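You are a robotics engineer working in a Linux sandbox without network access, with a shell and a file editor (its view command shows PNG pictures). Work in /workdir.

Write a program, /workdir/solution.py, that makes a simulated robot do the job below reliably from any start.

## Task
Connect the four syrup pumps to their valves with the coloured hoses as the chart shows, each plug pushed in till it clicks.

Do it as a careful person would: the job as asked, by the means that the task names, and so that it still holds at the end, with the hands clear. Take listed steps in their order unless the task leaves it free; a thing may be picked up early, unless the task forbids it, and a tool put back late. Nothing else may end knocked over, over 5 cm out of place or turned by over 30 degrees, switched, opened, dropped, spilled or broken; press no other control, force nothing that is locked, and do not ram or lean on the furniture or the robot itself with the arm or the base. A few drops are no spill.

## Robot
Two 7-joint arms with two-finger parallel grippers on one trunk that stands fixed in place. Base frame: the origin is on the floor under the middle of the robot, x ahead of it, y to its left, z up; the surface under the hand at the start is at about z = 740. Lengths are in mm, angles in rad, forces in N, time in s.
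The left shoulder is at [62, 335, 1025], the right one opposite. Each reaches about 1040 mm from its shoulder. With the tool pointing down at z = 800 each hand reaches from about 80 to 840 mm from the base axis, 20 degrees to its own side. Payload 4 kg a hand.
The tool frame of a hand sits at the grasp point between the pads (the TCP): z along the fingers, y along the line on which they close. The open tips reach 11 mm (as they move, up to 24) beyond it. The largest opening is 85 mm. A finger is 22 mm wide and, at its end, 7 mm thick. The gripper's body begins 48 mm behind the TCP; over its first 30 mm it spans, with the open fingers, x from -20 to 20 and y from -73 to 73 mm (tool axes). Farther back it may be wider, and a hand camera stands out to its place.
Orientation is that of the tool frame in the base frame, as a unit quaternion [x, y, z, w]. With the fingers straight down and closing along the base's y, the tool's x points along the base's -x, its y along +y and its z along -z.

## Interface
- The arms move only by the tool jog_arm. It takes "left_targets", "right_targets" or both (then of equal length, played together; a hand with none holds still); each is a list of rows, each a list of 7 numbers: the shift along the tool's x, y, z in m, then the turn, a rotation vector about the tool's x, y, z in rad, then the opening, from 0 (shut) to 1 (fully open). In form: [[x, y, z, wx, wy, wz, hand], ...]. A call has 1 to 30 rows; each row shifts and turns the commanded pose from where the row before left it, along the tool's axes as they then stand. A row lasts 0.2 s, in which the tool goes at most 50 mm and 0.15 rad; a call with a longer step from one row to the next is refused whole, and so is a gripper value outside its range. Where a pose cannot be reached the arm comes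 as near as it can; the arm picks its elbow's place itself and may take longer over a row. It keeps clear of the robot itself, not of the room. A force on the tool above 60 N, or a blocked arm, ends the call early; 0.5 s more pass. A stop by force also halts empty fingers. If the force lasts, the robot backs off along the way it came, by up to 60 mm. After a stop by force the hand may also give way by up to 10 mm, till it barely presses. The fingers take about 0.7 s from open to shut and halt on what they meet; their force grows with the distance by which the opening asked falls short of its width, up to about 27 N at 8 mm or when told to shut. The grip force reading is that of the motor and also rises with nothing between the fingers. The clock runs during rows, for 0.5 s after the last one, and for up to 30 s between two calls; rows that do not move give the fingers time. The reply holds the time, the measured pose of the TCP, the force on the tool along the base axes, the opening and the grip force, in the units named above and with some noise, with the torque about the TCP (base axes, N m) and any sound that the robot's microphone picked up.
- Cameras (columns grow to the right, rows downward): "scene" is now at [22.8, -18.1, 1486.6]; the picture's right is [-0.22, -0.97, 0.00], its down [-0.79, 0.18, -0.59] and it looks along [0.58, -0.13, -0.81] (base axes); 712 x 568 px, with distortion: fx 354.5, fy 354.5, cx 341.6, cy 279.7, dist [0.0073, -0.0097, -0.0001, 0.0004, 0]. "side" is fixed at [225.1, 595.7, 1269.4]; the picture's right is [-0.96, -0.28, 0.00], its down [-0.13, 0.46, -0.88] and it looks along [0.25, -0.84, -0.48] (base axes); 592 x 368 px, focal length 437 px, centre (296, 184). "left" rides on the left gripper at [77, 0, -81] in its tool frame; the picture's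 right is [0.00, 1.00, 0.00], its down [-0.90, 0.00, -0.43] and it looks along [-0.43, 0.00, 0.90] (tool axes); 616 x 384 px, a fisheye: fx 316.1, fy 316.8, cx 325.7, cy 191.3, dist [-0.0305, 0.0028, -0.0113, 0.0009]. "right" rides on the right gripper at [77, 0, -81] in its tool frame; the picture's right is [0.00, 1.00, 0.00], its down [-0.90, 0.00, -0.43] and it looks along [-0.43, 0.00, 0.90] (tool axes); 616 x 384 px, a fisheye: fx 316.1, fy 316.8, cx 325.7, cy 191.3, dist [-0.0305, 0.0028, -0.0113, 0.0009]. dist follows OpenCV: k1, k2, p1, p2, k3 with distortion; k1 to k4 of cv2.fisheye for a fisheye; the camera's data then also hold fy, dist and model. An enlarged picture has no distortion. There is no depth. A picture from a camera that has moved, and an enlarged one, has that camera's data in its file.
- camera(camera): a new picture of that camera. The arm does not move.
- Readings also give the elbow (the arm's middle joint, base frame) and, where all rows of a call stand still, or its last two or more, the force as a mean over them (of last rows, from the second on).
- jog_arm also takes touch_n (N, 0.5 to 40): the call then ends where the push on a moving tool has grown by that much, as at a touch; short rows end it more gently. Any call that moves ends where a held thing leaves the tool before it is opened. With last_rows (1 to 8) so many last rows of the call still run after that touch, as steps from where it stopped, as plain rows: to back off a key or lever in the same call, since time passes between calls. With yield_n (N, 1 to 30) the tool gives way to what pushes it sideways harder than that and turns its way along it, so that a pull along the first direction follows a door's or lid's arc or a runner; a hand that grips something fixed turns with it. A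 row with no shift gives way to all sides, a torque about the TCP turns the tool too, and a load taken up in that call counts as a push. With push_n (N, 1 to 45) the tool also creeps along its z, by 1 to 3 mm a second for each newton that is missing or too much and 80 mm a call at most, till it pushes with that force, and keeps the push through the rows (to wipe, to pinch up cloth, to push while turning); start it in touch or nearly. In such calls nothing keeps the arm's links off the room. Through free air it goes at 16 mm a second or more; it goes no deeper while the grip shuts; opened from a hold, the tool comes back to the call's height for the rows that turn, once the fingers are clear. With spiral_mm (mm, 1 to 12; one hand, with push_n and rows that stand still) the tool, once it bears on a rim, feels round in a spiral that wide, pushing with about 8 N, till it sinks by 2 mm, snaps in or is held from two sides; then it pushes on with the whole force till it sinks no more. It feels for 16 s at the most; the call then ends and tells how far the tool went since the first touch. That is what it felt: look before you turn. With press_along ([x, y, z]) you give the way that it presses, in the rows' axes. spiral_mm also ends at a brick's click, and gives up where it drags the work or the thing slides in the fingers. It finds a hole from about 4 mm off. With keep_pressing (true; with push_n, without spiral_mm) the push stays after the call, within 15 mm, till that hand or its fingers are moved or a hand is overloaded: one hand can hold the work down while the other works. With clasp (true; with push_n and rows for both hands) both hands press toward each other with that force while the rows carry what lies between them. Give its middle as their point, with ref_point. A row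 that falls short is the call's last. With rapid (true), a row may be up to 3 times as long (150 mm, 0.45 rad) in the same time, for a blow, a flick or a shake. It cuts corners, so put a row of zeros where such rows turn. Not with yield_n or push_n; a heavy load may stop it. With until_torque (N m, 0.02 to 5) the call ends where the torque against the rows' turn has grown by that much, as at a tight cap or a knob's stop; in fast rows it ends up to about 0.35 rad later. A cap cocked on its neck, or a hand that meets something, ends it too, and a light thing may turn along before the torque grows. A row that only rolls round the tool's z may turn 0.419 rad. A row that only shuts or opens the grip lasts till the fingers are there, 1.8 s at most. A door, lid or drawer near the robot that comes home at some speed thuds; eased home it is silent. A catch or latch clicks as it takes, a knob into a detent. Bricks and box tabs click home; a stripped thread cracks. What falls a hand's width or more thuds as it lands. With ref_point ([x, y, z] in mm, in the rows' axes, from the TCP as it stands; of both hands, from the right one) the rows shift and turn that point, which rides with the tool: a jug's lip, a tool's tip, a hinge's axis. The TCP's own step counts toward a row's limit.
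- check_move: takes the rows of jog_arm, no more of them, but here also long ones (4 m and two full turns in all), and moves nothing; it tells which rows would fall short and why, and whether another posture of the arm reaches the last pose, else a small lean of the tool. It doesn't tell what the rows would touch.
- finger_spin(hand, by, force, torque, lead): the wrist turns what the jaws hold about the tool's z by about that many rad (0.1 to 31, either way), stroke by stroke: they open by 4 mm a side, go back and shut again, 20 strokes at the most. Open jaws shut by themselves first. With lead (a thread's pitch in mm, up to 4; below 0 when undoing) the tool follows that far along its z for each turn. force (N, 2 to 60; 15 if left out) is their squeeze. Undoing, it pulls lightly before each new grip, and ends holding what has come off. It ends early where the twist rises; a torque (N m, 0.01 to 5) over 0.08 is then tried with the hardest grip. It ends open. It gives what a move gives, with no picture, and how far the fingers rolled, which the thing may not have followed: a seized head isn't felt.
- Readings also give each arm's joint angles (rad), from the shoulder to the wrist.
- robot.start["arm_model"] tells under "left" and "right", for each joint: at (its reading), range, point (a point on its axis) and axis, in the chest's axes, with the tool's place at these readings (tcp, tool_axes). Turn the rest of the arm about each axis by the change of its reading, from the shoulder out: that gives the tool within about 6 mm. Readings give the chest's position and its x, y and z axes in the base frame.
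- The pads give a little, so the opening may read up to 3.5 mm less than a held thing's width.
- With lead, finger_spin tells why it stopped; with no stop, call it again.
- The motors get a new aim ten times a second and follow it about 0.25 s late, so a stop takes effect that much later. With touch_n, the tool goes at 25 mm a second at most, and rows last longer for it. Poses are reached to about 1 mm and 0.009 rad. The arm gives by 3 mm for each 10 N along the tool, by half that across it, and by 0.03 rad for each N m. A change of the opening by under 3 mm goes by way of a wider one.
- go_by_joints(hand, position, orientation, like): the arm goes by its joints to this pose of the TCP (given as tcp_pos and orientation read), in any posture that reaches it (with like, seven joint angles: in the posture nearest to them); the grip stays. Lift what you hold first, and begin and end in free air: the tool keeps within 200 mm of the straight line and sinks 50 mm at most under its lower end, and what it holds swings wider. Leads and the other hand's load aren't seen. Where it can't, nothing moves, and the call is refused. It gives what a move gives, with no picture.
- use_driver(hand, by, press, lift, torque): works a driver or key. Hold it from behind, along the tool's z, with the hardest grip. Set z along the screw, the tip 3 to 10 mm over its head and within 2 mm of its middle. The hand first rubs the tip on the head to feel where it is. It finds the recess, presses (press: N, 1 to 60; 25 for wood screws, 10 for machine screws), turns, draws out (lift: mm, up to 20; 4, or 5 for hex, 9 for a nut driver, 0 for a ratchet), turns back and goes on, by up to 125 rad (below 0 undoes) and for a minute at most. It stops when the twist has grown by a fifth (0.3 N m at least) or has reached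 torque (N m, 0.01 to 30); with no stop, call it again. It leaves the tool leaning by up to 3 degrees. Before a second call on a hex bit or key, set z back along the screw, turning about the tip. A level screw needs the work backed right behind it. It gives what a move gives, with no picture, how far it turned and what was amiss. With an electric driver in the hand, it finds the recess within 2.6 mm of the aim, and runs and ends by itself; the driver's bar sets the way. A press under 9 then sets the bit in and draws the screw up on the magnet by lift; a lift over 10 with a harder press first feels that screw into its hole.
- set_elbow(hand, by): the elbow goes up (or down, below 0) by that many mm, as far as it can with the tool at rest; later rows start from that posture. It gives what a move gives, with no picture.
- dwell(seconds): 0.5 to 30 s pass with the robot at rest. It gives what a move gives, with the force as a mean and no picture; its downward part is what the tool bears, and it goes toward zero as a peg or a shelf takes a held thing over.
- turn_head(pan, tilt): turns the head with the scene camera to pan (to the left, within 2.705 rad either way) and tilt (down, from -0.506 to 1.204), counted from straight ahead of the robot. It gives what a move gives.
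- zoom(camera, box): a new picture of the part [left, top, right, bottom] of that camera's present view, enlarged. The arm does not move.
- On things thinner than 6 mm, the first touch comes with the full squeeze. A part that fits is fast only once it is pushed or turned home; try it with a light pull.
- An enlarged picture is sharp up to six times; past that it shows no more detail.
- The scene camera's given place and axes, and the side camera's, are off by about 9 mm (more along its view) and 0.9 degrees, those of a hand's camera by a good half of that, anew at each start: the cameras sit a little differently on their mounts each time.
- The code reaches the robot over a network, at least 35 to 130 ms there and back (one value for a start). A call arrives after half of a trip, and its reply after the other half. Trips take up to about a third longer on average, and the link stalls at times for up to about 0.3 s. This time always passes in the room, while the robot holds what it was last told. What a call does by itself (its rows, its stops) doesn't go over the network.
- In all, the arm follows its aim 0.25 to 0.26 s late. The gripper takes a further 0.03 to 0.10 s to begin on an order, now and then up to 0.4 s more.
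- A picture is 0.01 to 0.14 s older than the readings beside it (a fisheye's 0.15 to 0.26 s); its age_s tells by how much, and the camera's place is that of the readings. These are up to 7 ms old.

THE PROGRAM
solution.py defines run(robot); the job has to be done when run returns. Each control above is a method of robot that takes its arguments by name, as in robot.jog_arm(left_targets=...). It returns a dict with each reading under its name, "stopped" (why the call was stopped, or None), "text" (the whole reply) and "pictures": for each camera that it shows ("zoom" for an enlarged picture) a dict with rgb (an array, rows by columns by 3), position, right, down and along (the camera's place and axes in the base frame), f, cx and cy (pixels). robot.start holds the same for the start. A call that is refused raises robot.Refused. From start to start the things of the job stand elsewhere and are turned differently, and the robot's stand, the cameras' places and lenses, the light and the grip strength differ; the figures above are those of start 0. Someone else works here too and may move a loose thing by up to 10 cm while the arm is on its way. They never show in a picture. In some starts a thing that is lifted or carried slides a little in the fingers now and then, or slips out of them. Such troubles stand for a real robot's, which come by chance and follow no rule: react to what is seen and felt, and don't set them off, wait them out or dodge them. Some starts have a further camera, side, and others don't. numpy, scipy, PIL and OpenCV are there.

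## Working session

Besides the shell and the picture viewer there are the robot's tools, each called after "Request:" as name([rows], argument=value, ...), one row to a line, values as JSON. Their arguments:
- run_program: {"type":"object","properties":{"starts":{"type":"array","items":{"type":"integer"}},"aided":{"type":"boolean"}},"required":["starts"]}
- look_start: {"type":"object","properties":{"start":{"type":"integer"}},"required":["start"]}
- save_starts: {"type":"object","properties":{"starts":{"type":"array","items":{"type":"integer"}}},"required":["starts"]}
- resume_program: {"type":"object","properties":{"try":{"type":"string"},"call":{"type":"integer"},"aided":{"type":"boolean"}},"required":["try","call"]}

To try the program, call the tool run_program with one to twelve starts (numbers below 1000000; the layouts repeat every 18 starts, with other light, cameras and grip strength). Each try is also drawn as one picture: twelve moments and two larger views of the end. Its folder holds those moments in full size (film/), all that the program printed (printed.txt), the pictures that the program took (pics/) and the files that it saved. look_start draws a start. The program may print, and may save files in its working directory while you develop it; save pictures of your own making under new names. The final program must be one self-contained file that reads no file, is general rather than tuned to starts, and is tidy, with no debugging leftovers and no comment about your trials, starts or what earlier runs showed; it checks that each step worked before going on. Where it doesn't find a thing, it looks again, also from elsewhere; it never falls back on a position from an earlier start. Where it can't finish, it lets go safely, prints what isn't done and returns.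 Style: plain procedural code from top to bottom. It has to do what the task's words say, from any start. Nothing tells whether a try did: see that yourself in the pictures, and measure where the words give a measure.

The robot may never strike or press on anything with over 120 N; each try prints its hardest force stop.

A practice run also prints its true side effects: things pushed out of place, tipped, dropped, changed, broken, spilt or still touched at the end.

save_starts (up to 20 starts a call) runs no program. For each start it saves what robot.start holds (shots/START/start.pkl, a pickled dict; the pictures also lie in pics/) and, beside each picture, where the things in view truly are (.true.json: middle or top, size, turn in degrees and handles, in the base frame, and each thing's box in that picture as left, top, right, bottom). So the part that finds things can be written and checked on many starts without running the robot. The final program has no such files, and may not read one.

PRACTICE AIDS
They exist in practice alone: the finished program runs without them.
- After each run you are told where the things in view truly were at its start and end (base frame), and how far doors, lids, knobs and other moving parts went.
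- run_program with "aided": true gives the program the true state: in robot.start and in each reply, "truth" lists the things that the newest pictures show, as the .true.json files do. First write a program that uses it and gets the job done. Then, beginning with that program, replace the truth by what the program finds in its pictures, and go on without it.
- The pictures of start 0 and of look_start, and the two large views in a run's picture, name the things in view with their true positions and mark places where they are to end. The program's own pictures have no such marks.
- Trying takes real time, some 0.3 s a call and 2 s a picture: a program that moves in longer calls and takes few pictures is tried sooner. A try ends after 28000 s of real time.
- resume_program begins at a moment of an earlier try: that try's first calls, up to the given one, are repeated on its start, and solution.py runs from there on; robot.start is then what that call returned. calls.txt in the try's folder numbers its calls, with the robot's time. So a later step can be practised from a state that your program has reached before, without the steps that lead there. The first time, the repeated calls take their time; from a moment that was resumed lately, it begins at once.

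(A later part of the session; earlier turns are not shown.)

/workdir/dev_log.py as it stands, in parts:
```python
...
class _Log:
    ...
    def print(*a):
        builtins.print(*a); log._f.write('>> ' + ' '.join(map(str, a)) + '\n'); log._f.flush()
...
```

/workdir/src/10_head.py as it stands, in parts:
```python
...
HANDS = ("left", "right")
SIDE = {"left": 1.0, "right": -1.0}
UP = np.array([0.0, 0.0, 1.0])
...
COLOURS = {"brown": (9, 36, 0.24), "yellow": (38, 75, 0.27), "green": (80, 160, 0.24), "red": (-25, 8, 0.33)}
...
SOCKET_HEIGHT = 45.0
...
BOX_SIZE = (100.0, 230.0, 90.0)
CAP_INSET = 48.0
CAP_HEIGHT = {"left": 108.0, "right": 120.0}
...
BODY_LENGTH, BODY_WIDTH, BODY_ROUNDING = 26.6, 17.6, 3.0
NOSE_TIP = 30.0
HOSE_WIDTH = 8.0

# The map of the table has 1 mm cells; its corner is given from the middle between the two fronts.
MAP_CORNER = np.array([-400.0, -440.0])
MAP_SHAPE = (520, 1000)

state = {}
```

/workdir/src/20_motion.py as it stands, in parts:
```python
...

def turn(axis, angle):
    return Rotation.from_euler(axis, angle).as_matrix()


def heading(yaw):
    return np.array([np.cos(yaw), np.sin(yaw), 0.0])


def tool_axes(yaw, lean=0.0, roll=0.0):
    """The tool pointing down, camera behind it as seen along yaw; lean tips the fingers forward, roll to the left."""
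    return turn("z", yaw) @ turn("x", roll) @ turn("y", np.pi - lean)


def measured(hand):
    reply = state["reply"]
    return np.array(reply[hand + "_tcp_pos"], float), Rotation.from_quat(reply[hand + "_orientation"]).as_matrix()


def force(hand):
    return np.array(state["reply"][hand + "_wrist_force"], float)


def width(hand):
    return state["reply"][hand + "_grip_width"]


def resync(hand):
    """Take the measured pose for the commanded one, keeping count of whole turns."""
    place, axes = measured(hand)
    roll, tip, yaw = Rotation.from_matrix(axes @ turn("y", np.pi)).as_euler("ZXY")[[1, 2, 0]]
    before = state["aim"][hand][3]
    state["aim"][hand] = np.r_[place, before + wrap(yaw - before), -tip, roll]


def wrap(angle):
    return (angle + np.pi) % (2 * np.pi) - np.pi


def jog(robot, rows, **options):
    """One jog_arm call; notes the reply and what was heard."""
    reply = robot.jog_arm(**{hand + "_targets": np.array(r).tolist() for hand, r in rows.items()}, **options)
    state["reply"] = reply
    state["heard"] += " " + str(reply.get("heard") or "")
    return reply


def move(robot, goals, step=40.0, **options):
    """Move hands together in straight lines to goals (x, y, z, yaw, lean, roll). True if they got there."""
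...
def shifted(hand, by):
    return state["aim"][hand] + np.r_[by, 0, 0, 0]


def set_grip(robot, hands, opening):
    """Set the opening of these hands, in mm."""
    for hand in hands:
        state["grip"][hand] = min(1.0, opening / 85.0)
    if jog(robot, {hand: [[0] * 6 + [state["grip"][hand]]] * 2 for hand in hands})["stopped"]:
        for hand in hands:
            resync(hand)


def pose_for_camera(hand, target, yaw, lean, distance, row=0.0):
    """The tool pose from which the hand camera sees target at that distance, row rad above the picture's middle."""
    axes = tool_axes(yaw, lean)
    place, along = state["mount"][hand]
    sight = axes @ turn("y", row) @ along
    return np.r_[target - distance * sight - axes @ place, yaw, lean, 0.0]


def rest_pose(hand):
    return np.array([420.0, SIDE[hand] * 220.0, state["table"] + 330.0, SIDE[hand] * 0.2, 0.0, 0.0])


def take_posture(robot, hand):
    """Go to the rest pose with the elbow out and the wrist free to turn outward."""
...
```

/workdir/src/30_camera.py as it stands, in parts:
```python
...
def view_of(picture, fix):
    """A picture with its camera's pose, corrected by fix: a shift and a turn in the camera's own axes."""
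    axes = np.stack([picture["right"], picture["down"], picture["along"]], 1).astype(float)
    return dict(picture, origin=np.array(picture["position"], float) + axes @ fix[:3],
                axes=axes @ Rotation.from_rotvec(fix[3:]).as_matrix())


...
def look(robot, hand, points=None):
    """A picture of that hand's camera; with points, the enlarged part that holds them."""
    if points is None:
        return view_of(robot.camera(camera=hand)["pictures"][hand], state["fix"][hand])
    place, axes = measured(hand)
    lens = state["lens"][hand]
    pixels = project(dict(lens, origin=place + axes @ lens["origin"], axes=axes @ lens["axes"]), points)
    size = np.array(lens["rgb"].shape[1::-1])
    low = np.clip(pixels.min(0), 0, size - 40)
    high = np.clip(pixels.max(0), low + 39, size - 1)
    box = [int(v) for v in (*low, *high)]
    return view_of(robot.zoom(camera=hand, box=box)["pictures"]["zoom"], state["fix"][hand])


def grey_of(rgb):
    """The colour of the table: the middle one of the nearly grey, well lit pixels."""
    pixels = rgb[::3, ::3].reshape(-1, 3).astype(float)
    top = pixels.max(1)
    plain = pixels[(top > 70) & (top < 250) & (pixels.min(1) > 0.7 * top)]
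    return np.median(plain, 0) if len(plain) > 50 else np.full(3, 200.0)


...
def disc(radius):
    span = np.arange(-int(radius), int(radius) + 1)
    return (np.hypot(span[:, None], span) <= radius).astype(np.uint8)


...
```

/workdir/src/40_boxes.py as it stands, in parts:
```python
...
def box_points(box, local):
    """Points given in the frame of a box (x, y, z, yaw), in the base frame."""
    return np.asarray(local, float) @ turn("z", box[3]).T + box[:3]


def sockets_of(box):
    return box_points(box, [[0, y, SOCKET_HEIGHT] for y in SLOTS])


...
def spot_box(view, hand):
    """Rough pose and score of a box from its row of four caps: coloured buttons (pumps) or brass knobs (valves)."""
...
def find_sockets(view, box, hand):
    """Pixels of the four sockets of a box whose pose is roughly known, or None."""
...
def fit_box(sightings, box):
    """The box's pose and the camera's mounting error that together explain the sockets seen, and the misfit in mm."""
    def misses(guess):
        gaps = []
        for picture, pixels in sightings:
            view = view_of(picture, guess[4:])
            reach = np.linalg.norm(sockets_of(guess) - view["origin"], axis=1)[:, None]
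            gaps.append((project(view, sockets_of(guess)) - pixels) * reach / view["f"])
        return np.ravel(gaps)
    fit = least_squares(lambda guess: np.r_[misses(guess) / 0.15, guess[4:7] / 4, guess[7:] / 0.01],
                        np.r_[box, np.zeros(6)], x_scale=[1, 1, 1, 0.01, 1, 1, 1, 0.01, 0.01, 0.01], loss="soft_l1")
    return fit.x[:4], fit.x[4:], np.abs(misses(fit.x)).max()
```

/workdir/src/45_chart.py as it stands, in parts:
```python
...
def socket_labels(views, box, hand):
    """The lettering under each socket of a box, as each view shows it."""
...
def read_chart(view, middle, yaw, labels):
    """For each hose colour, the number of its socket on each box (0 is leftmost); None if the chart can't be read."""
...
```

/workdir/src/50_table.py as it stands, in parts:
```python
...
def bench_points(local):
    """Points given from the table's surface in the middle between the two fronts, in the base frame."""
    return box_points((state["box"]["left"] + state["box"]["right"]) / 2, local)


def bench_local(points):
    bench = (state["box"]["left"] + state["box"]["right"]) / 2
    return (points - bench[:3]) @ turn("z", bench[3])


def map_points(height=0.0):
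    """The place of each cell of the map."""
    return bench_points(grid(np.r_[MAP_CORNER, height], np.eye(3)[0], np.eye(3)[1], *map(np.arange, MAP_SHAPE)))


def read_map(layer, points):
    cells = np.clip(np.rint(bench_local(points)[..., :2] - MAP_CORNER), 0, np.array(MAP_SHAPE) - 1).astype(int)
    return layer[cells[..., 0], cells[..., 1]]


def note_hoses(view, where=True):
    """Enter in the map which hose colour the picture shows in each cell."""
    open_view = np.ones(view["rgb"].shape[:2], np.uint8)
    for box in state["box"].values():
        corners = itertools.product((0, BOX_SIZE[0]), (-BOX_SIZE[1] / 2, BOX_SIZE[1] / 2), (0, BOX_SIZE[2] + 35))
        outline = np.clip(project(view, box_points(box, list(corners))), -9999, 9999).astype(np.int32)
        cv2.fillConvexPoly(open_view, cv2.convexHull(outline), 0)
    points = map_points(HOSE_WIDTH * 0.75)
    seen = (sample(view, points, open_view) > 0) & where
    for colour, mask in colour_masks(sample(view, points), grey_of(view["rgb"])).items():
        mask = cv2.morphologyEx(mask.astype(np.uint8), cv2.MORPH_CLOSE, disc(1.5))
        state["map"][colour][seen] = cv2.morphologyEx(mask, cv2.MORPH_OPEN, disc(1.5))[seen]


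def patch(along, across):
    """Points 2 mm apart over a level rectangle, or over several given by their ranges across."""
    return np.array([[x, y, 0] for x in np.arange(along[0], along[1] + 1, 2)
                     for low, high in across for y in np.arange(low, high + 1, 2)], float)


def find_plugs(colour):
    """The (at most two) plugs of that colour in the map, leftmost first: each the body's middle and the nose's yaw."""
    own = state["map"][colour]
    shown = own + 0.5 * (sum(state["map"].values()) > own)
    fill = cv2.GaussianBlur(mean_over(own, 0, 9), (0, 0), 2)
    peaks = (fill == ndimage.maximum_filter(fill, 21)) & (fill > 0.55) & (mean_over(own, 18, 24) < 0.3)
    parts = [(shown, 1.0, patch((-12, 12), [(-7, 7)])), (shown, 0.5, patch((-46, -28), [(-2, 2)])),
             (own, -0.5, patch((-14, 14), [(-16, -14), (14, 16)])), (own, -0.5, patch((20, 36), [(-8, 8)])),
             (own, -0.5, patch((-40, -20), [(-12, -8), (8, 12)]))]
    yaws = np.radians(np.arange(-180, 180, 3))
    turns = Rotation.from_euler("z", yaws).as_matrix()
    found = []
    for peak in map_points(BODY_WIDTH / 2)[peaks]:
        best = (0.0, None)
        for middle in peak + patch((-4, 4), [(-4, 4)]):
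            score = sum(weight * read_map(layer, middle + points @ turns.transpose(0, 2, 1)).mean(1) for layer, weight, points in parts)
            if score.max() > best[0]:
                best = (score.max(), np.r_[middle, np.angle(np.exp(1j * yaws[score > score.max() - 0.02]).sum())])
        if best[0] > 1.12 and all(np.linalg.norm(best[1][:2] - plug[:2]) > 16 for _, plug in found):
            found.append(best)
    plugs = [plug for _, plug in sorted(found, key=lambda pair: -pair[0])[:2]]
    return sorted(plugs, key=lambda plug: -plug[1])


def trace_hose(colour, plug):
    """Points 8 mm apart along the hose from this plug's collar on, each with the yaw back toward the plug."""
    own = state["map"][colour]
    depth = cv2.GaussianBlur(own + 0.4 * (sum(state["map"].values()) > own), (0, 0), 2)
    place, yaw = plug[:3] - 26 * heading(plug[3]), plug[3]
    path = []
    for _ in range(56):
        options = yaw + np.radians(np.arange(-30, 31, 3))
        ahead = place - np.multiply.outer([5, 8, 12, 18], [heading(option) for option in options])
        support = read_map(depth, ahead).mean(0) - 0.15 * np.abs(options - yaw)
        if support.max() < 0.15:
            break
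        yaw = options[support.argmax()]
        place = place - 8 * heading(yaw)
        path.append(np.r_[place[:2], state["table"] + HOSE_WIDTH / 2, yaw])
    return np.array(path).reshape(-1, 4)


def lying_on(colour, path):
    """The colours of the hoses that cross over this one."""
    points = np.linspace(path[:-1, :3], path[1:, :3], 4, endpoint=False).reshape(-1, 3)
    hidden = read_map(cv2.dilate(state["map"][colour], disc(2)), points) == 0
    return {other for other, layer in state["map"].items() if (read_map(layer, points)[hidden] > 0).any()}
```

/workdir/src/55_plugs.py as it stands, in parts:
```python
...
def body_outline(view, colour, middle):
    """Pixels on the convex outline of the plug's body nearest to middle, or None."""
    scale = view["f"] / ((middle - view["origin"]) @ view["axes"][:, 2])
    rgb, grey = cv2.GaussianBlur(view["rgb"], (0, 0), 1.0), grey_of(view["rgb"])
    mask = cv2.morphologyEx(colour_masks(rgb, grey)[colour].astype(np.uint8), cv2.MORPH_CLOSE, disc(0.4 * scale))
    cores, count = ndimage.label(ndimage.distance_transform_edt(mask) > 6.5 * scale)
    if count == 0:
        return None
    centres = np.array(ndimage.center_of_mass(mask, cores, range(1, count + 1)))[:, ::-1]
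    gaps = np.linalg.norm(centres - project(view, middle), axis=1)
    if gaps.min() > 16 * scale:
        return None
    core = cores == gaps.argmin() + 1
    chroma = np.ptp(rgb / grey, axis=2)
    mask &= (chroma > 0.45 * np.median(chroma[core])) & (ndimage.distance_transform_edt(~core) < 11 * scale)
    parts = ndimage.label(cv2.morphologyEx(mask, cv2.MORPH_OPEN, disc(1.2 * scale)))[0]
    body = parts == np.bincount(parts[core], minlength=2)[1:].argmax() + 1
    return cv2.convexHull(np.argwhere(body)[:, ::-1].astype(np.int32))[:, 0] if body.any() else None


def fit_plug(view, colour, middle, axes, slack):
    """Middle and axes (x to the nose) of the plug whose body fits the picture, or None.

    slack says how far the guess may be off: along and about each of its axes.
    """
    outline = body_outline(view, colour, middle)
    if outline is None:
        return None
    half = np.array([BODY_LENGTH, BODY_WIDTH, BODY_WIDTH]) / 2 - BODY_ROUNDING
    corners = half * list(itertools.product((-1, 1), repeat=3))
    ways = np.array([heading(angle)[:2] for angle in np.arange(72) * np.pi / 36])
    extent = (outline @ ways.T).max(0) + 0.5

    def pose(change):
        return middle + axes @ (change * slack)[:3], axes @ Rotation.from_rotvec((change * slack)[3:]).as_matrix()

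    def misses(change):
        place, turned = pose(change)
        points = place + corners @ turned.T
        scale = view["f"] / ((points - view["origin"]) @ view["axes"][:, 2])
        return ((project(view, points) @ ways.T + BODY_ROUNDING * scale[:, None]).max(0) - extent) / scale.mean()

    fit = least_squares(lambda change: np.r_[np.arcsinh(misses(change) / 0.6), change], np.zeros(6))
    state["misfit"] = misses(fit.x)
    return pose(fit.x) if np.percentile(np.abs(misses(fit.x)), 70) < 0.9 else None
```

```bash
cd /workdir; python3 - <<'E'
import re
s=open('src/10_head.py').read()
s=re.sub(r'BODY_LENGTH, BODY_WIDTH, BODY_ROUNDING = .*','BODY_LENGTH, BODY_WIDTH, BODY_ROUNDING = 26.0, 17.7, 3.0',s)
s=s.replace('NOSE_TIP = 30.0\nHOSE_WIDTH = 8.0\n','''NOSE_TIP, NOSE_LENGTH, COLLAR_END = 29.0, 16.0, -26.0
HOSE_WIDTH = 8.0
PLUG_SPAN = 503.0

# The arms. The wrist has to keep between two distances from the shoulder.
SHOULDER = np.array([62.0, 335.0, 1025.0])
WRIST_BEHIND = 309.5
WRIST_REACH = (264.0, 715.0)
FINGER_TIP = 23.5
LEAN = 0.16
TABLE = 740.0
''')
s=s.replace('''MAP_SHAPE = (520, 1000)
''','''MAP_SHAPE = (520, 1000)
LAYING_AREA = ((-300, -90), (-305, 400))
''')
open('src/10_head.py','w').write(s)

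s=open('src/20_motion.py').read()
s=s.replace('''def turn(axis, angle):
    return Rotation.from_euler(axis, angle).as_matrix()
''','''def turn(axis, angle):
    return cv2.Rodrigues(np.eye(3)["xyz".index(axis)] * angle)[0]
''')
s=s.replace('''def set_grip(''','''def drawn_back(pose, by):
    """The pose moved back along the tool's own axis."""
    return pose - np.r_[by * tool_axes(*pose[3:])[:, 2], 0, 0, 0]


def wrist_distance(hand, pose):
    return np.linalg.norm(drawn_back(pose, WRIST_BEHIND)[:3] - SHOULDER * [1, SIDE[hand], 1])


def reachable(hand, pose):
    """The pose, raised if the wrist would otherwise come too near the shoulder."""
    pose = np.array(pose, float)
    while wrist_distance(hand, pose) < WRIST_REACH[0]:
        pose[2] += 5
    return pose


def hand_yaw(hand, yaw):
    """The same yaw, counted through the outward side, to which this wrist turns freely."""
    return SIDE[hand] * (wrap(SIDE[hand] * yaw - 2.0) + 2.0)


def set_grip(''')
s=s.replace('state["table"]','TABLE')
open('src/20_motion.py','w').write(s)

for f in ('src/40_boxes.py','src/50_table.py'):
    s=open(f).read().replace('state["table"]','TABLE'); open(f,'w').write(s)
s=open('src/40_boxes.py').read()
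s=s.replace('np.r_[misses(guess) / 0.15, guess[4:7] / 4, guess[7:] / 0.01]','np.r_[misses(guess) / 0.15, (guess[2] - TABLE) / 0.5, guess[4:7] / 4, guess[7:] / 0.01]')
s+='''

def locate_boxes(robot):
    """Find both boxes roughly, from other places too if need be. True if both were seen."""
    for ahead, aside in ((680, 0), (680, 170), (680, -170), (540, 0), (800, 0)):
        aims = {hand: np.array([ahead, aside - 90 + SIDE[hand] * 180, TABLE + 105]) for hand in HANDS}
        move(robot, {hand: reachable(hand, pose_for_camera(hand, aims[hand], SIDE[hand] * 0.05, 0.3, 420, 0.1)) for hand in HANDS})
        views = [look(robot, hand) for hand in HANDS]
        for hand in HANDS:
            score, box = max((spot_box(view, hand) for view in views), key=lambda pair: pair[0])
            if score > 0.12:
                state["box"][hand] = box
        if len(state["box"]) == 2:
            return True
    return False


def measure_box(robot, hand):
    """Calibrate this hand's camera on the sockets of its box. Returns the labels under them, or None."""
    other = HANDS[hand == "left"]
    move(robot, {other: rest_pose(other)})
    box, sightings = state["box"][hand], []
    for yaw, lean, distance, row in ((0.05, 0.5, 220, 0.05), (0.75, 0.45, 240, 0.05), (0.4, 0.25, 330, 0.0),
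                                     (0.05, 0.0, 240, -0.05), (0.05, 0.4, 300, 0.0), (0.5, 0.3, 260, 0.05),
                                     (0.25, 0.55, 250, 0.1), (0.9, 0.3, 300, 0.0)):
        move(robot, {hand: pose_for_camera(hand, sockets_of(box).mean(0), box[3] + SIDE[hand] * yaw, lean, distance, row)})
        view = look(robot, hand, box_points(box, [[0, y, z] for y in (-118, 118) for z in (0, 70)]))
        pixels = find_sockets(view, box, hand)
        if pixels is not None:
            sightings.append((view, pixels))
        if len(sightings) >= 6:
            break
    while len(sightings) >= 3:
        box, fix, misfits = fit_box(sightings, state["box"][hand])
        if misfits.max() < 1.5:
            state["box"][hand], state["fix"][hand] = box, fix
            return socket_labels([view_of(view, fix) for view, _ in sightings], box, hand)
        del sightings[misfits.argmax()]
    return None
'''
s=s.replace('''and the misfit in mm."""''','''and each view's misfit."""''').replace('np.abs(misses(fit.x)).max()','np.abs(misses(fit.x)).reshape(len(sightings), -1).max(1)')
open('src/40_boxes.py','w').write(s)

s=open('src/20_motion.py').read()
s=s.replace('''np.array([420.0, SIDE[hand] * 220.0, TABLE + 330.0, SIDE[hand] * 0.2, 0.0, 0.0])''','''np.array([420.0, SIDE[hand] * 350.0, TABLE + 330.0, SIDE[hand] * 0.2, 0.0, 0.0])''')
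open('src/20_motion.py','w').write(s)

s=open('src/45_chart.py').read()
s+='''

def study_chart(robot, labels):
    """Look at the chart behind the boxes, from several places if need be. Returns what read_chart gives."""
    move(robot, {"right": rest_pose("right")})
    yaw = state["box"]["left"][3]
    for aside, lean, distance in ((0, 0.7, 420), (70, 0.6, 400), (-70, 0.8, 460), (0, 0.5, 520)):
        middle = bench_points([215, aside, 165])
        move(robot, {"left": reachable("left", pose_for_camera("left", middle, yaw, lean, distance, 0.1))})
        for corners in (bench_points([[215, aside + y, z] for y in (-280, 280) for z in (60, 270)]), None):
            lines = read_chart(look(robot, "left", corners), middle, yaw, labels)
            if lines:
                return lines
    return None
'''
open('src/45_chart.py','w').write(s)

s=open('src/50_table.py').read()
s=s.replace('(-46, -28)','(-45, -27)').replace('plug[:3] - 26 * heading(plug[3])','plug[:3] + COLLAR_END * heading(plug[3])')
s=s.replace('''def read_map(layer, points):
    cells = np.clip(np.rint(bench_local(points)[..., :2] - MAP_CORNER), 0, np.array(MAP_SHAPE) - 1).astype(int)
''','''def map_cells(points):
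    return np.rint(bench_local(points)[..., :2] - MAP_CORNER).astype(np.int32)


def read_map(layer, points):
    cells = np.clip(map_cells(points), 0, np.array(MAP_SHAPE) - 1)
''')
s=s.replace('grey_of(view["rgb"])).items():','view["grey"]).items():')
s+='''

def survey(robot, viewpoint):
    """Map the hoses from above with both hand cameras and note the plugs that lie loose."""
    ahead, aside, height = ((-188, 190, 400), (-130, 250, 380), (-230, 150, 430))[viewpoint % 3]
    yaw = state["box"]["left"][3]
    move(robot, {hand: reachable(hand, [*bench_points([ahead, SIDE[hand] * aside, height]), yaw + SIDE[hand] * 0.05, 0, 0])
                 for hand in HANDS})
    state["map"] = {colour: np.zeros(MAP_SHAPE, np.uint8) for colour in COLOURS}
    for hand, edge in (("left", 470), ("right", -400)):
        view = look(robot, hand, bench_points([[x, y, 0] for x in (-360, 60) for y in (-SIDE[hand] * 30, edge / 2, edge)]))
        state["grey"][hand] = view["grey"] = grey_of(view["rgb"])
        note_hoses(view, SIDE[hand] * bench_local(map_points())[..., 1] > -15)
    state["plugs"] = {colour: loose_plugs(colour) for colour in COLOURS}


def loose_plugs(colour):
    """The plugs of that colour that are not yet in their sockets, by the hand that is to take them."""
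    free = [hand for hand in HANDS if hand not in state["seated"][colour]]
    if not free:
        return {}
    plugs = [plug for plug in find_plugs(colour)
             if all(np.linalg.norm((plug[:3] - socket_of(colour, hand))[:2]) > 45 for hand in state["seated"][colour])]
    if len(plugs) == 1 and len(free) == 2:
        path = trace_hose(colour, plugs[0])
        free = ["left" if plugs[0][1] >= np.r_[plugs[0][1], path[:, 1]].mean() else "right"]
    return dict(zip(free, plugs))


def socket_of(colour, hand):
    return sockets_of(state["box"][hand])[state["lines"][colour][hand]]
'''
open('src/50_table.py','w').write(s)

s=open('src/30_camera.py').read()
s=s.replace('''    return view_of(robot.zoom(camera=hand, box=box)["pictures"]["zoom"], state["fix"][hand])''','''    return dict(view_of(robot.zoom(camera=hand, box=box)["pictures"]["zoom"], state["fix"][hand]), grey=state["grey"].get(hand))''')
open('src/30_camera.py','w').write(s)

s=open('src/55_plugs.py').read()
s=s.replace('grey_of(view["rgb"])','view["grey"]').replace('''    state["misfit"] = misses(fit.x)\n''','')
s+='''

def around(middle, reach):
    return middle + reach * np.array(list(itertools.product((-1, 1), (-1, 1), (0,))))


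def inspect_plug(robot, hand, colour, plug):
    """The exact place of a plug that lies near the one given, or None; the map round it is renewed."""
    view = look(robot, hand, around(plug[:3], 55))
    note_hoses(view, np.linalg.norm(map_points() - plug[:3], axis=2) < 70)
    near = [other for other in find_plugs(colour) if np.linalg.norm(other[:2] - plug[:2]) < 40]
    if not near:
        return None
    fit = fit_plug(view, colour, near[0][:3], turn("z", near[0][3]), np.array([8, 8, 0.3, 0.03, 0.03, 0.2]))
    if fit is None:
        return near[0]
    return np.r_[fit[0][:2], near[0][2], np.arctan2(fit[1][1, 0], fit[1][0, 0])]


def inspect_held(robot, hand, colour):
    """Renew the pose of the held plug in the tool frame. False if the fingers no longer have it."""
    if abs(width(hand) - BODY_WIDTH) > 3.5:
        return False
    place, axes = measured(hand)
    middle, own = state["held"][hand]
    view = look(robot, hand, around(place + axes @ middle, 24))
    fit = fit_plug(view, colour, place + axes @ middle, axes @ own, np.array([2.0, 1.0, 2.0, 0.01, 0.08, 0.01]))
    if fit is not None:
        print("held", hand, axes.T @ (fit[0] - place) - middle, np.degrees(Rotation.from_matrix(own.T @ axes.T @ fit[1]).as_rotvec()))
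    return True
'''
open('src/55_plugs.py','w').write(s)
E
cat > src/60_plan.py <<'E'


# ---------------------------------------------------------------- planning

def paint(height, frame, along, across, top):
    """Raise a rectangle of a height map; it is given in a frame (x, y, z, yaw)."""
    corners = box_points(frame, [[along[0], -across, 0], [along[1], -across, 0], [along[1], across, 0], [along[0], across, 0]])
    np.maximum(height, cv2.fillConvexPoly(np.zeros_like(height), map_cells(corners)[:, ::-1].copy(), top), out=height)


def obstacles(colour):
    """Height above the table of everything but the hose of that colour, for each cell of the map."""
    height = np.ones(MAP_SHAPE, np.float32)
    for other, layer in state["map"].items():
        bulky = cv2.morphologyEx(layer, cv2.MORPH_OPEN, np.ones((36, 36), np.uint8))
        height = np.maximum(height, 34 * cv2.dilate(bulky, disc(10)))
        for hand in state["seated"][other]:
            paint(height, np.r_[socket_of(other, hand), state["box"][hand][3]], (-55, 0), 14, SOCKET_HEIGHT + 14)
        if other != colour:
            hose = 45 * cv2.dilate(layer, disc(5)) if state["seated"][other] else 7.5 * cv2.dilate(layer, disc(1))
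            height = np.maximum(height, hose.astype(np.float32))
            for plug in state["plugs"][other].values():
                paint(height, plug, (COLLAR_END, NOSE_TIP), 6, 15)
                paint(height, plug, (-BODY_LENGTH / 2, BODY_LENGTH / 2), BODY_WIDTH / 2 + 1, BODY_WIDTH + 2)
    for box in state["box"].values():
        paint(height, box, (-4, BOX_SIZE[0] + 4), BOX_SIZE[1] / 2 + 4, BOX_SIZE[2] + 4)
        paint(height, box, (CAP_INSET - 28, CAP_INSET + 28), BOX_SIZE[1] / 2, CAP_HEIGHT["right"] + 12)
    return height


def gripper_points(opening):
    """Points on the outside of the gripper and between its tips, in the tool frame."""
    gap = opening / 2
    profile = np.array([[11, 0, FINGER_TIP], [11, gap + 6.5, FINGER_TIP], [7.5, gap + 13.5, 17], [13, gap + 30.5, -24],
                        [20, 67.5, -70], [20, 63, -80], [37, 43, -100]])
    outline = np.linspace(profile[:-1], profile[1:], 8).reshape(-1, 3)
    sides = [outline * [x, y, 1] for x in (-1, -0.5, 0, 0.5, 1) for y in (-1, 1)]
    return np.vstack(sides + [[[x, y, -86] for x in (-56, 65, 98) for y in (-20, 20)]])


def fits(hand, pose, points, height):
    """Whether the arm reaches the pose and the gripper there is clear of everything."""
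    if not WRIST_REACH[0] <= wrist_distance(hand, pose) <= WRIST_REACH[1]:
        return False
    points = pose[:3] + points @ tool_axes(*pose[3:]).T
    return bool((points[:, 2] - TABLE >= read_map(height, points)).all())


def plan_grasp(hand, colour, plug, height, least_cost=0.0):
    """The cheapest grasp on this end of the hose, or None.

    One that costs under 1 holds the plug well enough to push it in; the others can only move it.
    """
    options = []
    for (back, a), (bite, b), roll, (gap, c) in itertools.product(
            ((5, 0), (8, 0.15), (3, 0.25), (11, 1), (-2, 1), (-8, 1.3)), ((5.8, 0), (3.8, 0.3), (1.8, 1), (-1, 1.5)),
            (0, -0.1, 0.1, -0.2, 0.2, -0.3, 0.3, -0.4, 0.4), ((6, 0), (3, 0.1))):
        cost = a + b + c + 2.5 * abs(roll) + (abs(roll) > 0.25)
        options.append((cost, plug[:3] - back * heading(plug[3]), plug[3], LEAN * (cost < 1), roll, bite, BODY_WIDTH, gap))
    for k, point in list(enumerate(trace_hose(colour, plug)))[1:36]:
        for roll, gap in itertools.product((0, -0.08, 0.08), (8, 5)):
            options.append((4.5 + 0.1 * k + abs(roll) - gap / 100, point[:3], point[3], 0.0, roll, 2.3 - 12 * abs(roll), HOSE_WIDTH, gap))
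    outlines = {}
    for cost, spot, yaw, lean, roll, bite, size, gap in sorted(options, key=lambda option: option[0]):
        yaw = hand_yaw(hand, yaw)
        if not -0.1 <= SIDE[hand] * yaw <= 3.4:
            yaw, lean, cost = hand_yaw(hand, yaw + np.pi), 0.0, cost + 1
        pose = drawn_back(np.r_[spot, yaw, lean, roll], FINGER_TIP - bite)
        opening = size + 2 * gap
        if opening not in outlines:
            outlines[opening] = gripper_points(opening)
        if cost >= least_cost and fits(hand, pose, outlines[opening], height):
            return dict(cost=cost, pose=pose, size=size, opening=opening, plug=plug)
    return None


def loop_area(colour):
    """The cells of the map that this hose will enclose or lie near once it is connected."""
    left, right = (bench_local(socket_of(colour, hand))[1] for hand in HANDS)
    cells = bench_local(map_points())
    across = (cells[..., 1] - (left + right) / 2) / ((left - right) / 2 + 28)
    along = np.minimum(cells[..., 0] + 40, 0) / (loop_depth(colour) - 15)
    return (np.abs(across) ** 2.3 + np.abs(along) ** 2.3 < 1) & (cells[..., 0] < 10)


def loop_depth(colour):
    """How far from the fronts the hose will reach once it is connected."""
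    return 312 - 0.43 * np.linalg.norm(socket_of(colour, "left") - socket_of(colour, "right"))


def free_place(hand, colour, wanted, anchor=None, span=PLUG_SPAN, avoid=(), check=None):
    """A place (x, y, z, yaw) near the wanted one where a plug can be laid and later taken well, or None.

    With an anchor (the hose's other end) it keeps about span from it. avoid names hoses whose loops to keep out of.
    """
    room = ndimage.distance_transform_edt(obstacles(colour) <= 1)
    places = bench_points(patch(LAYING_AREA[0], [LAYING_AREA[1]]).reshape(-1, 3)[::7] + BODY_WIDTH / 2 * UP)
    cost = np.linalg.norm(places[:, :2] - wanted[:2], axis=1)
    yaws = np.full(len(places), state["box"][hand][3] + SIDE[hand] * np.pi / 2)
    if anchor is not None:
        away = places[:, :2] - anchor[:2]
        slack = span - np.linalg.norm(away, axis=1)
        cost += 4 * np.maximum(slack - 4, 0) + 6 * np.maximum(-slack - 4, 0)
        yaws = np.arctan2(away[:, 1], away[:, 0])
    ways = np.stack([np.cos(yaws), np.sin(yaws), 0 * yaws], 1)
    clear = np.min([read_map(room, places + along * ways) + extra for along, extra in ((-40, 14), (-16, 0), (6, 0), (29, 12))], 0)
    cost += 25 * np.maximum(26 - clear, 0) + 3 * np.maximum(40 - clear, 0)
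    for other in {*avoid, *(other for other in COLOURS if other != colour and state["seated"][other])}:
        cost += 400 * read_map(loop_area(other), places)
    for k in np.argsort(cost)[:1500]:
        place = np.r_[places[k], yaws[k]]
        upright = drawn_back(np.r_[place, LEAN, 0], FINGER_TIP - 5.8)
        if WRIST_REACH[0] < wrist_distance(hand, upright) < WRIST_REACH[1] and (check is None or check(place)):
            return place
    return None


def next_step():
    """What to do next: (colour, None, ()) to connect a hose, or (colour, hand, loops to avoid) to move that end first."""
    waiting = [colour for colour in COLOURS if len(state["seated"][colour]) < 2]
    choices = []
    for colour in waiting:
        plugs = state["plugs"][colour]
        if not plugs:
            continue
        height, loop = obstacles(colour), loop_area(colour)
        grasps = [plan_grasp(hand, colour, plug, height) for hand, plug in plugs.items()]
        above = set().union(*(lying_on(colour, trace_hose(colour, plug)) for plug in plugs.values())) & set(waiting)
        covered = [(other, hand) for other in waiting if other != colour for hand, plug in state["plugs"][other].items()
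                   if read_map(loop, plug[:3])]
        cost = (sum(9 if grasp is None else np.clip(grasp["cost"], 0, 3) for grasp in grasps) + 8 * len(above) + 4 * len(covered)
                + 20 * (len(plugs) + len(state["seated"][colour]) < 2) + 1.5 * state["setbacks"][colour]
                - np.mean([bench_local(plug[:3])[0] for plug in plugs.values()]) / 100)
        choices.append((cost, (*covered[0], (colour,)) if covered else (colour, None, ())))
    print("choices", [(round(c, 1), s) for c, s in choices])
    return min(choices, key=lambda choice: choice[0])[1] if choices else None
E
cat > src/70_handle.py <<'E'


# ---------------------------------------------------------------- handling

def hover(robot, colour, plugs):
    """Look at the plugs from close above. Returns their exact places by hand, or None if one is not there."""
    for _ in range(3):
        goals = {hand: reachable(hand, [*plug[:2], TABLE + 160, SIDE[hand] * np.clip(SIDE[hand] * hand_yaw(hand, plug[3]), 0, 3.3), LEAN, 0])
                 for hand, plug in plugs.items()}
        move(robot, goals)
        seen = {hand: inspect_plug(robot, hand, colour, plug) for hand, plug in plugs.items()}
        if any(plug is None for plug in seen.values()):
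            return None
        if all(np.linalg.norm(seen[hand][:2] - plugs[hand][:2]) < 15 for hand in plugs):
            return seen
        plugs = seen
    return None


def carried(pose, plug, place):
    """The tool pose that takes a plug, held from pose, to another place."""
    spin = wrap(place[3] - plug[3])
    return np.r_[place[:3] + turn("z", spin) @ (pose[:3] - plug[:3]), pose[3] + spin, pose[4:]]


def take(robot, hand, colour, grasp):
    """Go down on a planned grasp and shut the fingers. True if they hold what they should."""
    pose, plug = grasp["pose"], grasp["plug"]
    state["grip"][hand] = grasp["opening"] / 85
    move(robot, {hand: reachable(hand, drawn_back(pose, 135))})
    if not move(robot, {hand: drawn_back(pose, 55)}, step=25):
        return False
    if grasp["size"] == BODY_WIDTH:
        seen = inspect_plug(robot, hand, colour, plug)
        if seen is None or np.linalg.norm(seen[:2] - plug[:2]) > 7 or abs(wrap(seen[3] - plug[3])) > 0.25:
            return False
        pose, plug = carried(pose, plug, seen), seen
    move(robot, {hand: drawn_back(pose, 26)}, step=15)
    move(robot, {hand: pose}, step=3, touch_n=4)
    short = (pose[:3] - measured(hand)[0]) @ tool_axes(*pose[3:])[:, 2]
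    print("take", hand, colour, round(grasp["cost"], 2), pose, "short", round(short, 1))
    if short > 8:
        return False
    set_grip(robot, [hand], 0)
    place, axes = measured(hand)
    level = axes.T @ turn("z", state["aim"][hand][3]) @ turn("x", pose[5])
    state["held"][hand] = (axes.T @ (plug[:3] - place) * [1, 0, 1], level)
    grasp.update(pose=state["aim"][hand].copy(), plug=plug, cost=grasp["cost"] + (short > 3))
    return abs(width(hand) - grasp["size"]) < 4


def let_go(robot, hands):
    """Open the fingers a little, draw them out and go up."""
    for hand in hands:
        state["grip"][hand] = max(state["grip"][hand], (width(hand) + 10) / 85)
        state["held"].pop(hand, None)
    jog(robot, {hand: [[0] * 6 + [state["grip"][hand]]] * 3 for hand in hands})
    low = [hand for hand in hands if state["aim"][hand][2] < TABLE + 150]
    if low:
        move(robot, {hand: drawn_back(state["aim"][hand], 30) for hand in low}, step=10)
        move(robot, {hand: reachable(hand, drawn_back(state["aim"][hand], TABLE + 190 - state["aim"][hand][2])) for hand in low})


def set_down(robot, goals):
    """Lower what the hands hold to these poses, gently, and let go."""
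    move(robot, {hand: goal + np.r_[22 * UP, 0, 0, 0] for hand, goal in goals.items()}, step=20)
    for hand, goal in goals.items():
        move(robot, {hand: goal + np.r_[UP, 0, 0, 0]}, step=3, touch_n=3)
    let_go(robot, list(goals))


def shift_end(robot, hand, colour, plugs, avoid=()):
    """Move one end of a hose to a place where its plug can be taken well."""
    plug, other = plugs[hand], HANDS[hand == "left"]
    height = obstacles(colour)
    grasp = plan_grasp(hand, colour, plug, height, 4.0 * (state["setbacks"][colour] % 3 == 2)) or plan_grasp(hand, colour, plug, height)
    if grasp is None:
        return
    move(robot, {other: rest_pose(other)})
    points = gripper_points(grasp["opening"])

    def pose_at(place):
        turned = place[3] if grasp["size"] == BODY_WIDTH else grasp["plug"][3]
        return carried(grasp["pose"], grasp["plug"], np.r_[place[:3], turned])

    def check(place):
        pose = pose_at(place)
        return (np.linalg.norm(place[:2] - plug[:2]) > 20 and -0.1 < SIDE[hand] * pose[3] < 4.2
                and fits(hand, pose + np.r_[UP, 0, 0, 0], points, height))

    if other in state["seated"][colour]:
        place = free_place(hand, colour, plug, socket_of(colour, other), 440, avoid, check)
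    elif other in plugs:
        place = free_place(hand, colour, plug, plugs[other], PLUG_SPAN, avoid, check)
    else:
        place = free_place(hand, colour, bench_points([-200, SIDE[hand] * 330, 0]), None, PLUG_SPAN, avoid, check)
    print("shift", hand, colour, plug, place)
    if place is None:
        return
    if not take(robot, hand, colour, grasp):
        let_go(robot, [hand])
        return
    raised = np.r_[24 * UP, 0, 0, 0]
    move(robot, {hand: drawn_back(state["aim"][hand], 24)}, step=10)
    move(robot, {hand: pose_at(place) + raised}, step=15)
    set_down(robot, {hand: pose_at(place)})


def holding(hand):
    return hand in state["held"] and abs(width(hand) - BODY_WIDTH) < 3.5


def pose_for_plug(hand, middle, yaw):
    """The tool pose that has the held plug level, its body's middle there and its nose toward yaw."""
    offset, own = state["held"][hand]
    lean = np.arctan2(own[2, 0], -own[0, 0])
    return np.r_[middle - tool_axes(yaw, lean) @ offset, yaw, lean, 0.0]


def pose_at_socket(hand, colour, gap, above=0.0):
    """The tool pose that has the held plug's nose that far before its socket."""
    yaw = state["box"][hand][3]
    return pose_for_plug(hand, socket_of(colour, hand) - (gap + NOSE_TIP) * heading(yaw) + above * UP, yaw)


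def carry(robot, goals, step=25.0):
    """Move the hands that hold the plugs; False if one has lost its plug."""
    move(robot, {hand: reachable(hand, goal) for hand, goal in goals.items()}, step=step)
    return all(holding(hand) for hand in goals)


def bring_over(robot, colour, hands):
    """Lift the hose, draw it out from under the connected ones and bend it toward its sockets."""
    if not carry(robot, {hand: drawn_back(state["aim"][hand], 35) for hand in hands}, 12):
        return False
    for hand in hands:
        inspect_held(robot, hand, colour)
    places = np.array([bench_local(state["aim"][hand][:3]) for hand in hands])
    depth = max([100] + [loop_depth(other) + 25 for other in COLOURS if other != colour and state["seated"][other]])
    if len(hands) == 2:
        places[:, 0] += min(0, -depth - places[:, 0].max())
        places[:, 0] = np.maximum(places[:, 0], -depth - 60)
    places[:, 2] = 150
    if not carry(robot, {hand: np.r_[bench_points(place), state["aim"][hand][3], LEAN, 0] for hand, place in zip(hands, places)}):
        return False
    return carry(robot, {hand: pose_at_socket(hand, colour, 35, 80) for hand in hands})


def push_in(robot, hand, colour):
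    """Push the held plug into its socket. True if it clicked and holds."""
    inward = heading(state["box"][hand][3])
    for _ in range(3):
        if not inspect_held(robot, hand, colour):
            return False
        move(robot, {hand: pose_at_socket(hand, colour, 4)}, step=8)
        inspect_held(robot, hand, colour)
        state["heard"] = ""
        along = (measured(hand)[1].T @ inward).tolist()
        reply = jog(robot, {hand: [[0] * 7] * 3}, push_n=19, spiral_mm=5, press_along=along)
        resync(hand)
        off = state["aim"][hand][:3] - pose_at_socket(hand, colour, -NOSE_LENGTH)[:3]
        print("push", hand, colour, off, state["heard"], force(hand))
        if "snap" in state["heard"]:
            inspect_held(robot, hand, colour)
            return True
        move(robot, {hand: shifted(hand, -(off @ inward + NOSE_LENGTH + 12) * inward)}, step=6)
    return False


def lay_down(robot, colour):
    """Put the hose back on the table with the hands that still hold it."""
    hands = [hand for hand in HANDS if holding(hand)]
    lost = [hand for hand in state["held"] if hand not in hands]
    if lost:
        let_go(robot, lost)
        move(robot, {hand: rest_pose(hand) for hand in lost})
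    if not hands:
        return
    carry(robot, {hand: shifted(hand, max(0, TABLE + 130 - state["aim"][hand][2]) * UP - 20 * heading(state["box"][hand][3])) for hand in hands})
    goals, anchor, span = {}, None, PLUG_SPAN - 10
    for hand in state["seated"][colour]:
        anchor, span = socket_of(colour, hand), 440
    for hand in hands:
        wanted = bench_points([-240, SIDE[hand] * 260, 0])
        place = free_place(hand, colour, wanted, anchor, span)
        anchor = np.r_[wanted + BODY_WIDTH / 2 * UP, SIDE[hand] * np.pi / 2] if place is None else place
        goals[hand] = pose_for_plug(hand, anchor[:3], hand_yaw(hand, anchor[3]))
    carry(robot, {hand: goal + np.r_[90 * UP, 0, 0, 0] for hand, goal in goals.items()})
    set_down(robot, goals)


def connect(robot, colour, grasps):
    """Take the plugs and push them in. True if the hose is then connected at both ends."""
    hands = list(grasps)
    for hand in hands:
        if not take(robot, hand, colour, grasps[hand]) or grasps[hand]["cost"] >= 1:
            let_go(robot, hands)
            return False
    if bring_over(robot, colour, hands) and carry(robot, {hand: pose_at_socket(hand, colour, 22) for hand in hands}, 15):
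        for hand in hands:
            if not all(holding(other) for other in hands[hands.index(hand):]) or not push_in(robot, hand, colour):
                break
            state["seated"][colour].add(hand)
    done = [hand for hand in hands if hand in state["seated"][colour]]
    if done:
        let_go(robot, done)
    lay_down(robot, colour)
    return len(state["seated"][colour]) == 2


def work_on(robot, colour, end, avoid):
    """One step for one hose: connect it, or make room for that. True if it is connected afterwards."""
    known = state["plugs"][colour]
    apart = len(known) < 2 or np.linalg.norm(known["left"][:2] - known["right"][:2]) > 230
    if end is None and not (apart and len(known) + len(state["seated"][colour]) == 2):
        end = list(known)[state["setbacks"][colour] % len(known)]
    plugs = hover(robot, colour, known if end is None else {end: known[end]})
    if plugs is None:
        return False
    known.update(plugs)
    if end is None:
        height = obstacles(colour)
        grasps = {hand: plan_grasp(hand, colour, plug, height) for hand, plug in plugs.items()}
        poor = [hand for hand, grasp in grasps.items() if grasp is None or grasp["cost"] >= 1]
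        if not poor:
            return connect(robot, colour, grasps)
        end = poor[state["setbacks"][colour] % len(poor)]
    shift_end(robot, end, colour, known, avoid)
    return False
E
cat > src/90_main.py <<'E'


# ---------------------------------------------------------------- the job

def begin(robot):
    state.update(reply=robot.start, heard="", aim={}, grip={}, fix={}, lens={}, mount={}, grey={}, box={}, held={},
                 seated={colour: set() for colour in COLOURS}, setbacks=dict.fromkeys(COLOURS, 0))
    for hand in HANDS:
        state["aim"][hand] = np.zeros(6)
        resync(hand)
        state["grip"][hand] = min(1.0, width(hand) / 85.0)
        state["fix"][hand] = np.zeros(6)
        place, axes = measured(hand)
        lens = view_of(robot.start["pictures"][hand], state["fix"][hand])
        state["lens"][hand] = dict(lens, origin=axes.T @ (lens["origin"] - place), axes=axes.T @ lens["axes"])
        state["mount"][hand] = (state["lens"][hand]["origin"], state["lens"][hand]["axes"][:, 2])


def prepare(robot):
    """Find and measure the boxes and read the chart. Returns what went wrong, or None."""
    for hand in HANDS:
        take_posture(robot, hand)
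    if not locate_boxes(robot):
        return "the boxes were not found"
    labels = {hand: measure_box(robot, hand) for hand in HANDS}
    if any(found is None for found in labels.values()):
        return "the sockets were not found"
    state["lines"] = study_chart(robot, labels)
    print(state["box"], state["lines"])
    return None if state["lines"] else "the chart could not be read"


def run(robot):
    begin(robot)
    trouble = prepare(robot)
    if trouble:
        print("Not done:", trouble)
        return
    idle = 0
    for _ in range(12):
        if all(len(hands) == 2 for hands in state["seated"].values()):
            break
        survey(robot, idle)
        step = next_step()
        if step is None:
            idle += 1
        elif not work_on(robot, *step):
            state["setbacks"][step[0]] += 1
    survey(robot, 0)
    print(state["seated"])
E
./build.sh dev_log.py && sed -i "s/^state\['table'\].*//" lib.py && wc solution.py
```

```text
 1150  6818 55066 solution.py
```

Request:
run_program(starts=[0])

```text
start 0: the program ran to its end; ended at 609 s after 360 calls; force stops 0; side effects: none; picture: runs/011_start0/film.png
truly, at the start (base frame, mm): brown hose middle [480.0, -94.0, 745.0]; brown plug middle [515.0, 163.0, 749.0], turned -8.0 degrees; brown plug middle [445.0, -350.0, 749.0], turned 172.0 degrees; yellow hose middle [550.0, -146.0, 745.0]; yellow plug middle [566.0, 113.0, 749.0], turned -3.0 degrees; yellow plug middle [535.0, -404.0, 749.0], turned 177.0 degrees; green hose middle [391.0, -211.0, 745.0]; green plug middle [385.0, 48.0, 749.0], turned 1.0 degrees; green plug middle [396.0, -470.0, 749.0], turned -179.0 degrees; red hose middle [508.0, -207.0, 745.0]; red plug middle [528.0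, 51.0, 749.0], turned -5.0 degrees; red plug middle [487.0, -465.0, 749.0], turned 175.0 degrees
truly, at the end (base frame, mm): brown hose middle [517.0, -119.0, 770.0]; brown plug middle [634.0, 45.0, 785.0], turned -89.0 degrees; brown plug middle [634.0, -260.0, 785.0], turned -91.0 degrees; yellow hose middle [532.0, -197.0, 767.0]; yellow plug middle [633.0, -11.0, 785.0], turned -87.0 degrees; yellow plug middle [634.0, -369.0, 785.0], turned -92.0 degrees; green hose middle [530.0, -251.0, 771.0]; green plug middle [634.0, -66.0, 785.0], turned -88.0 degrees; green plug middle [634.0, -424.0, 785.0], turned -92.0 degrees; red hose middle [502.0, -233.0, 773.0]; red plug middle [634.0, -120.0, 785.0], turned -90.0 degrees; red plug middle [634.0, -315.0, 785.0], turned -90.0 degrees
6.3 749.    1.5] [462.6  50.2 749.    1.6]
take left red 1.0 [546.4  41.  770.7   1.5   0.    0. ] short -0.0
choices [(np.float64(10.6), ('brown', None, ())), (np.float64(4.6), ('red', None, ()))]
take left red 0.0 [460.1  44.6 766.5   1.6   0.2   0. ] short -0.2
take right red 0.0 [ 491.2 -447.5  766.5   -1.6    0.2    0. ] short -0.3
held left [-1.9  1.3  0.2] [ 0.2 22.7  0. ]
held right [-0.2 -0.1  0.2] [ 0.1 15.7 -0.1]
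held left [-0.8  1.4 -0.4] [ 0.1 22.9  0. ]
held left [-0.4  2.3 -0.4] [-0.1 19.1 -0.2]
push left red [-2.2 -1.4  2.3]   [-2.7 -1.  -1.5]
held left [-0.   1.5 -0.4] [-0.1 20.5 -0.5]
held left [-0.9  1.7 -0.4] [ 0.  22.8 -0. ]
push left red [-1.8 -1.3  1.3]   [-0.9  0.   0.2]
held left [-0.1  1.7 -0.7] [-0.1 20.3 -0.5]
held left [ 0.1  1.6 -0.6] [-0.1 19.9 -0.3]
push left red [-1.9 -1.2  1.5]   [-1.2 -0.5  0.5]
choices [(np.float64(2.6), ('brown', None, ())), (np.float64(6.9), ('red', None, ()))]
shift right brown [ 445.8 -344.6  749.    -1.7] [ 426.8 -337.6  749.    -1.7]
take right brown 1.05 [ 444.1 -335.7  768.3   -1.7    0.     0.2] short -1.2
choices [(np.float64(3.2), ('brown', None, ())), (np.float64(6.8), ('red', None, ()))]
take left brown 0.0 [513.4 149.1 766.5   1.4   0.2   0. ] short -0.2
take right brown 0.0 [ 427.5 -332.9  766.5   -1.7    0.2    0. ] short -0.3
held left [-3.8  1.7  2.1] [ 0.1 17.9  0.1]
held left [-2.1  1.5  1.5] [ 0.1 17.3 -0.1]
push left brown [ 1.2 -1.3  0.3]  snap [-0.4  0.9 -0.1]
held left [-2.   1.6  0.4] [ 0.1 19.8 -0.2]
push right brown [2.2 0.2 0.4]  snap [-2.1  0.5  0. ]
held right [-1.1  0.1  1.3] [ 0.2 17.5  0.1]
choices [(np.float64(6.9), ('red', None, ()))]
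shift left red [402.3  70.4 749.    1.6] [358.7  68.7 749.    1.7]
take left red 1.0 [402.1  72.3 766.7   1.6   0.    0. ] short 1.1
choices [(np.float64(9.6), ('red', None, ()))]
take left red 0.0 [358.8  61.3 766.5   1.7   0.2   0. ] short -0.9
take right red 0.0 [ 401.  -427.1  766.5   -1.5    0.2    0. ] short 0.1
held left [-1.1  1.4 -0.4] [-0.  18.7 -0.1]
held right [-4.2  1.1  3.9] [-0.1 17.3  0.1]
held left [-1.1  1.7 -0.1] [-0.  17.6  0.2]
held left [-0.8  2.   0.1] [-0.1 14.5 -0.1]
push left red [ 2.1 -1.5  0.2]  snap [-0.9  0.3  0. ]
held right [-0.6  0.2 -0.5] [-0.  15.9 -0. ]
held right [-0.8  0.1 -0.9] [ 0.  16.3 -0. ]
push right red [1.5 0.5 0.4]  snap [-1.7 -0.4 -0.6]
held right [-1.1  0.3  0.9] [ 0.  12.8  0. ]
{'brown': {'right', 'left'}, 'yellow': {'right', 'left'}, 'green': {'right', 'left'}, 'red': {'right', 'left'}}
```

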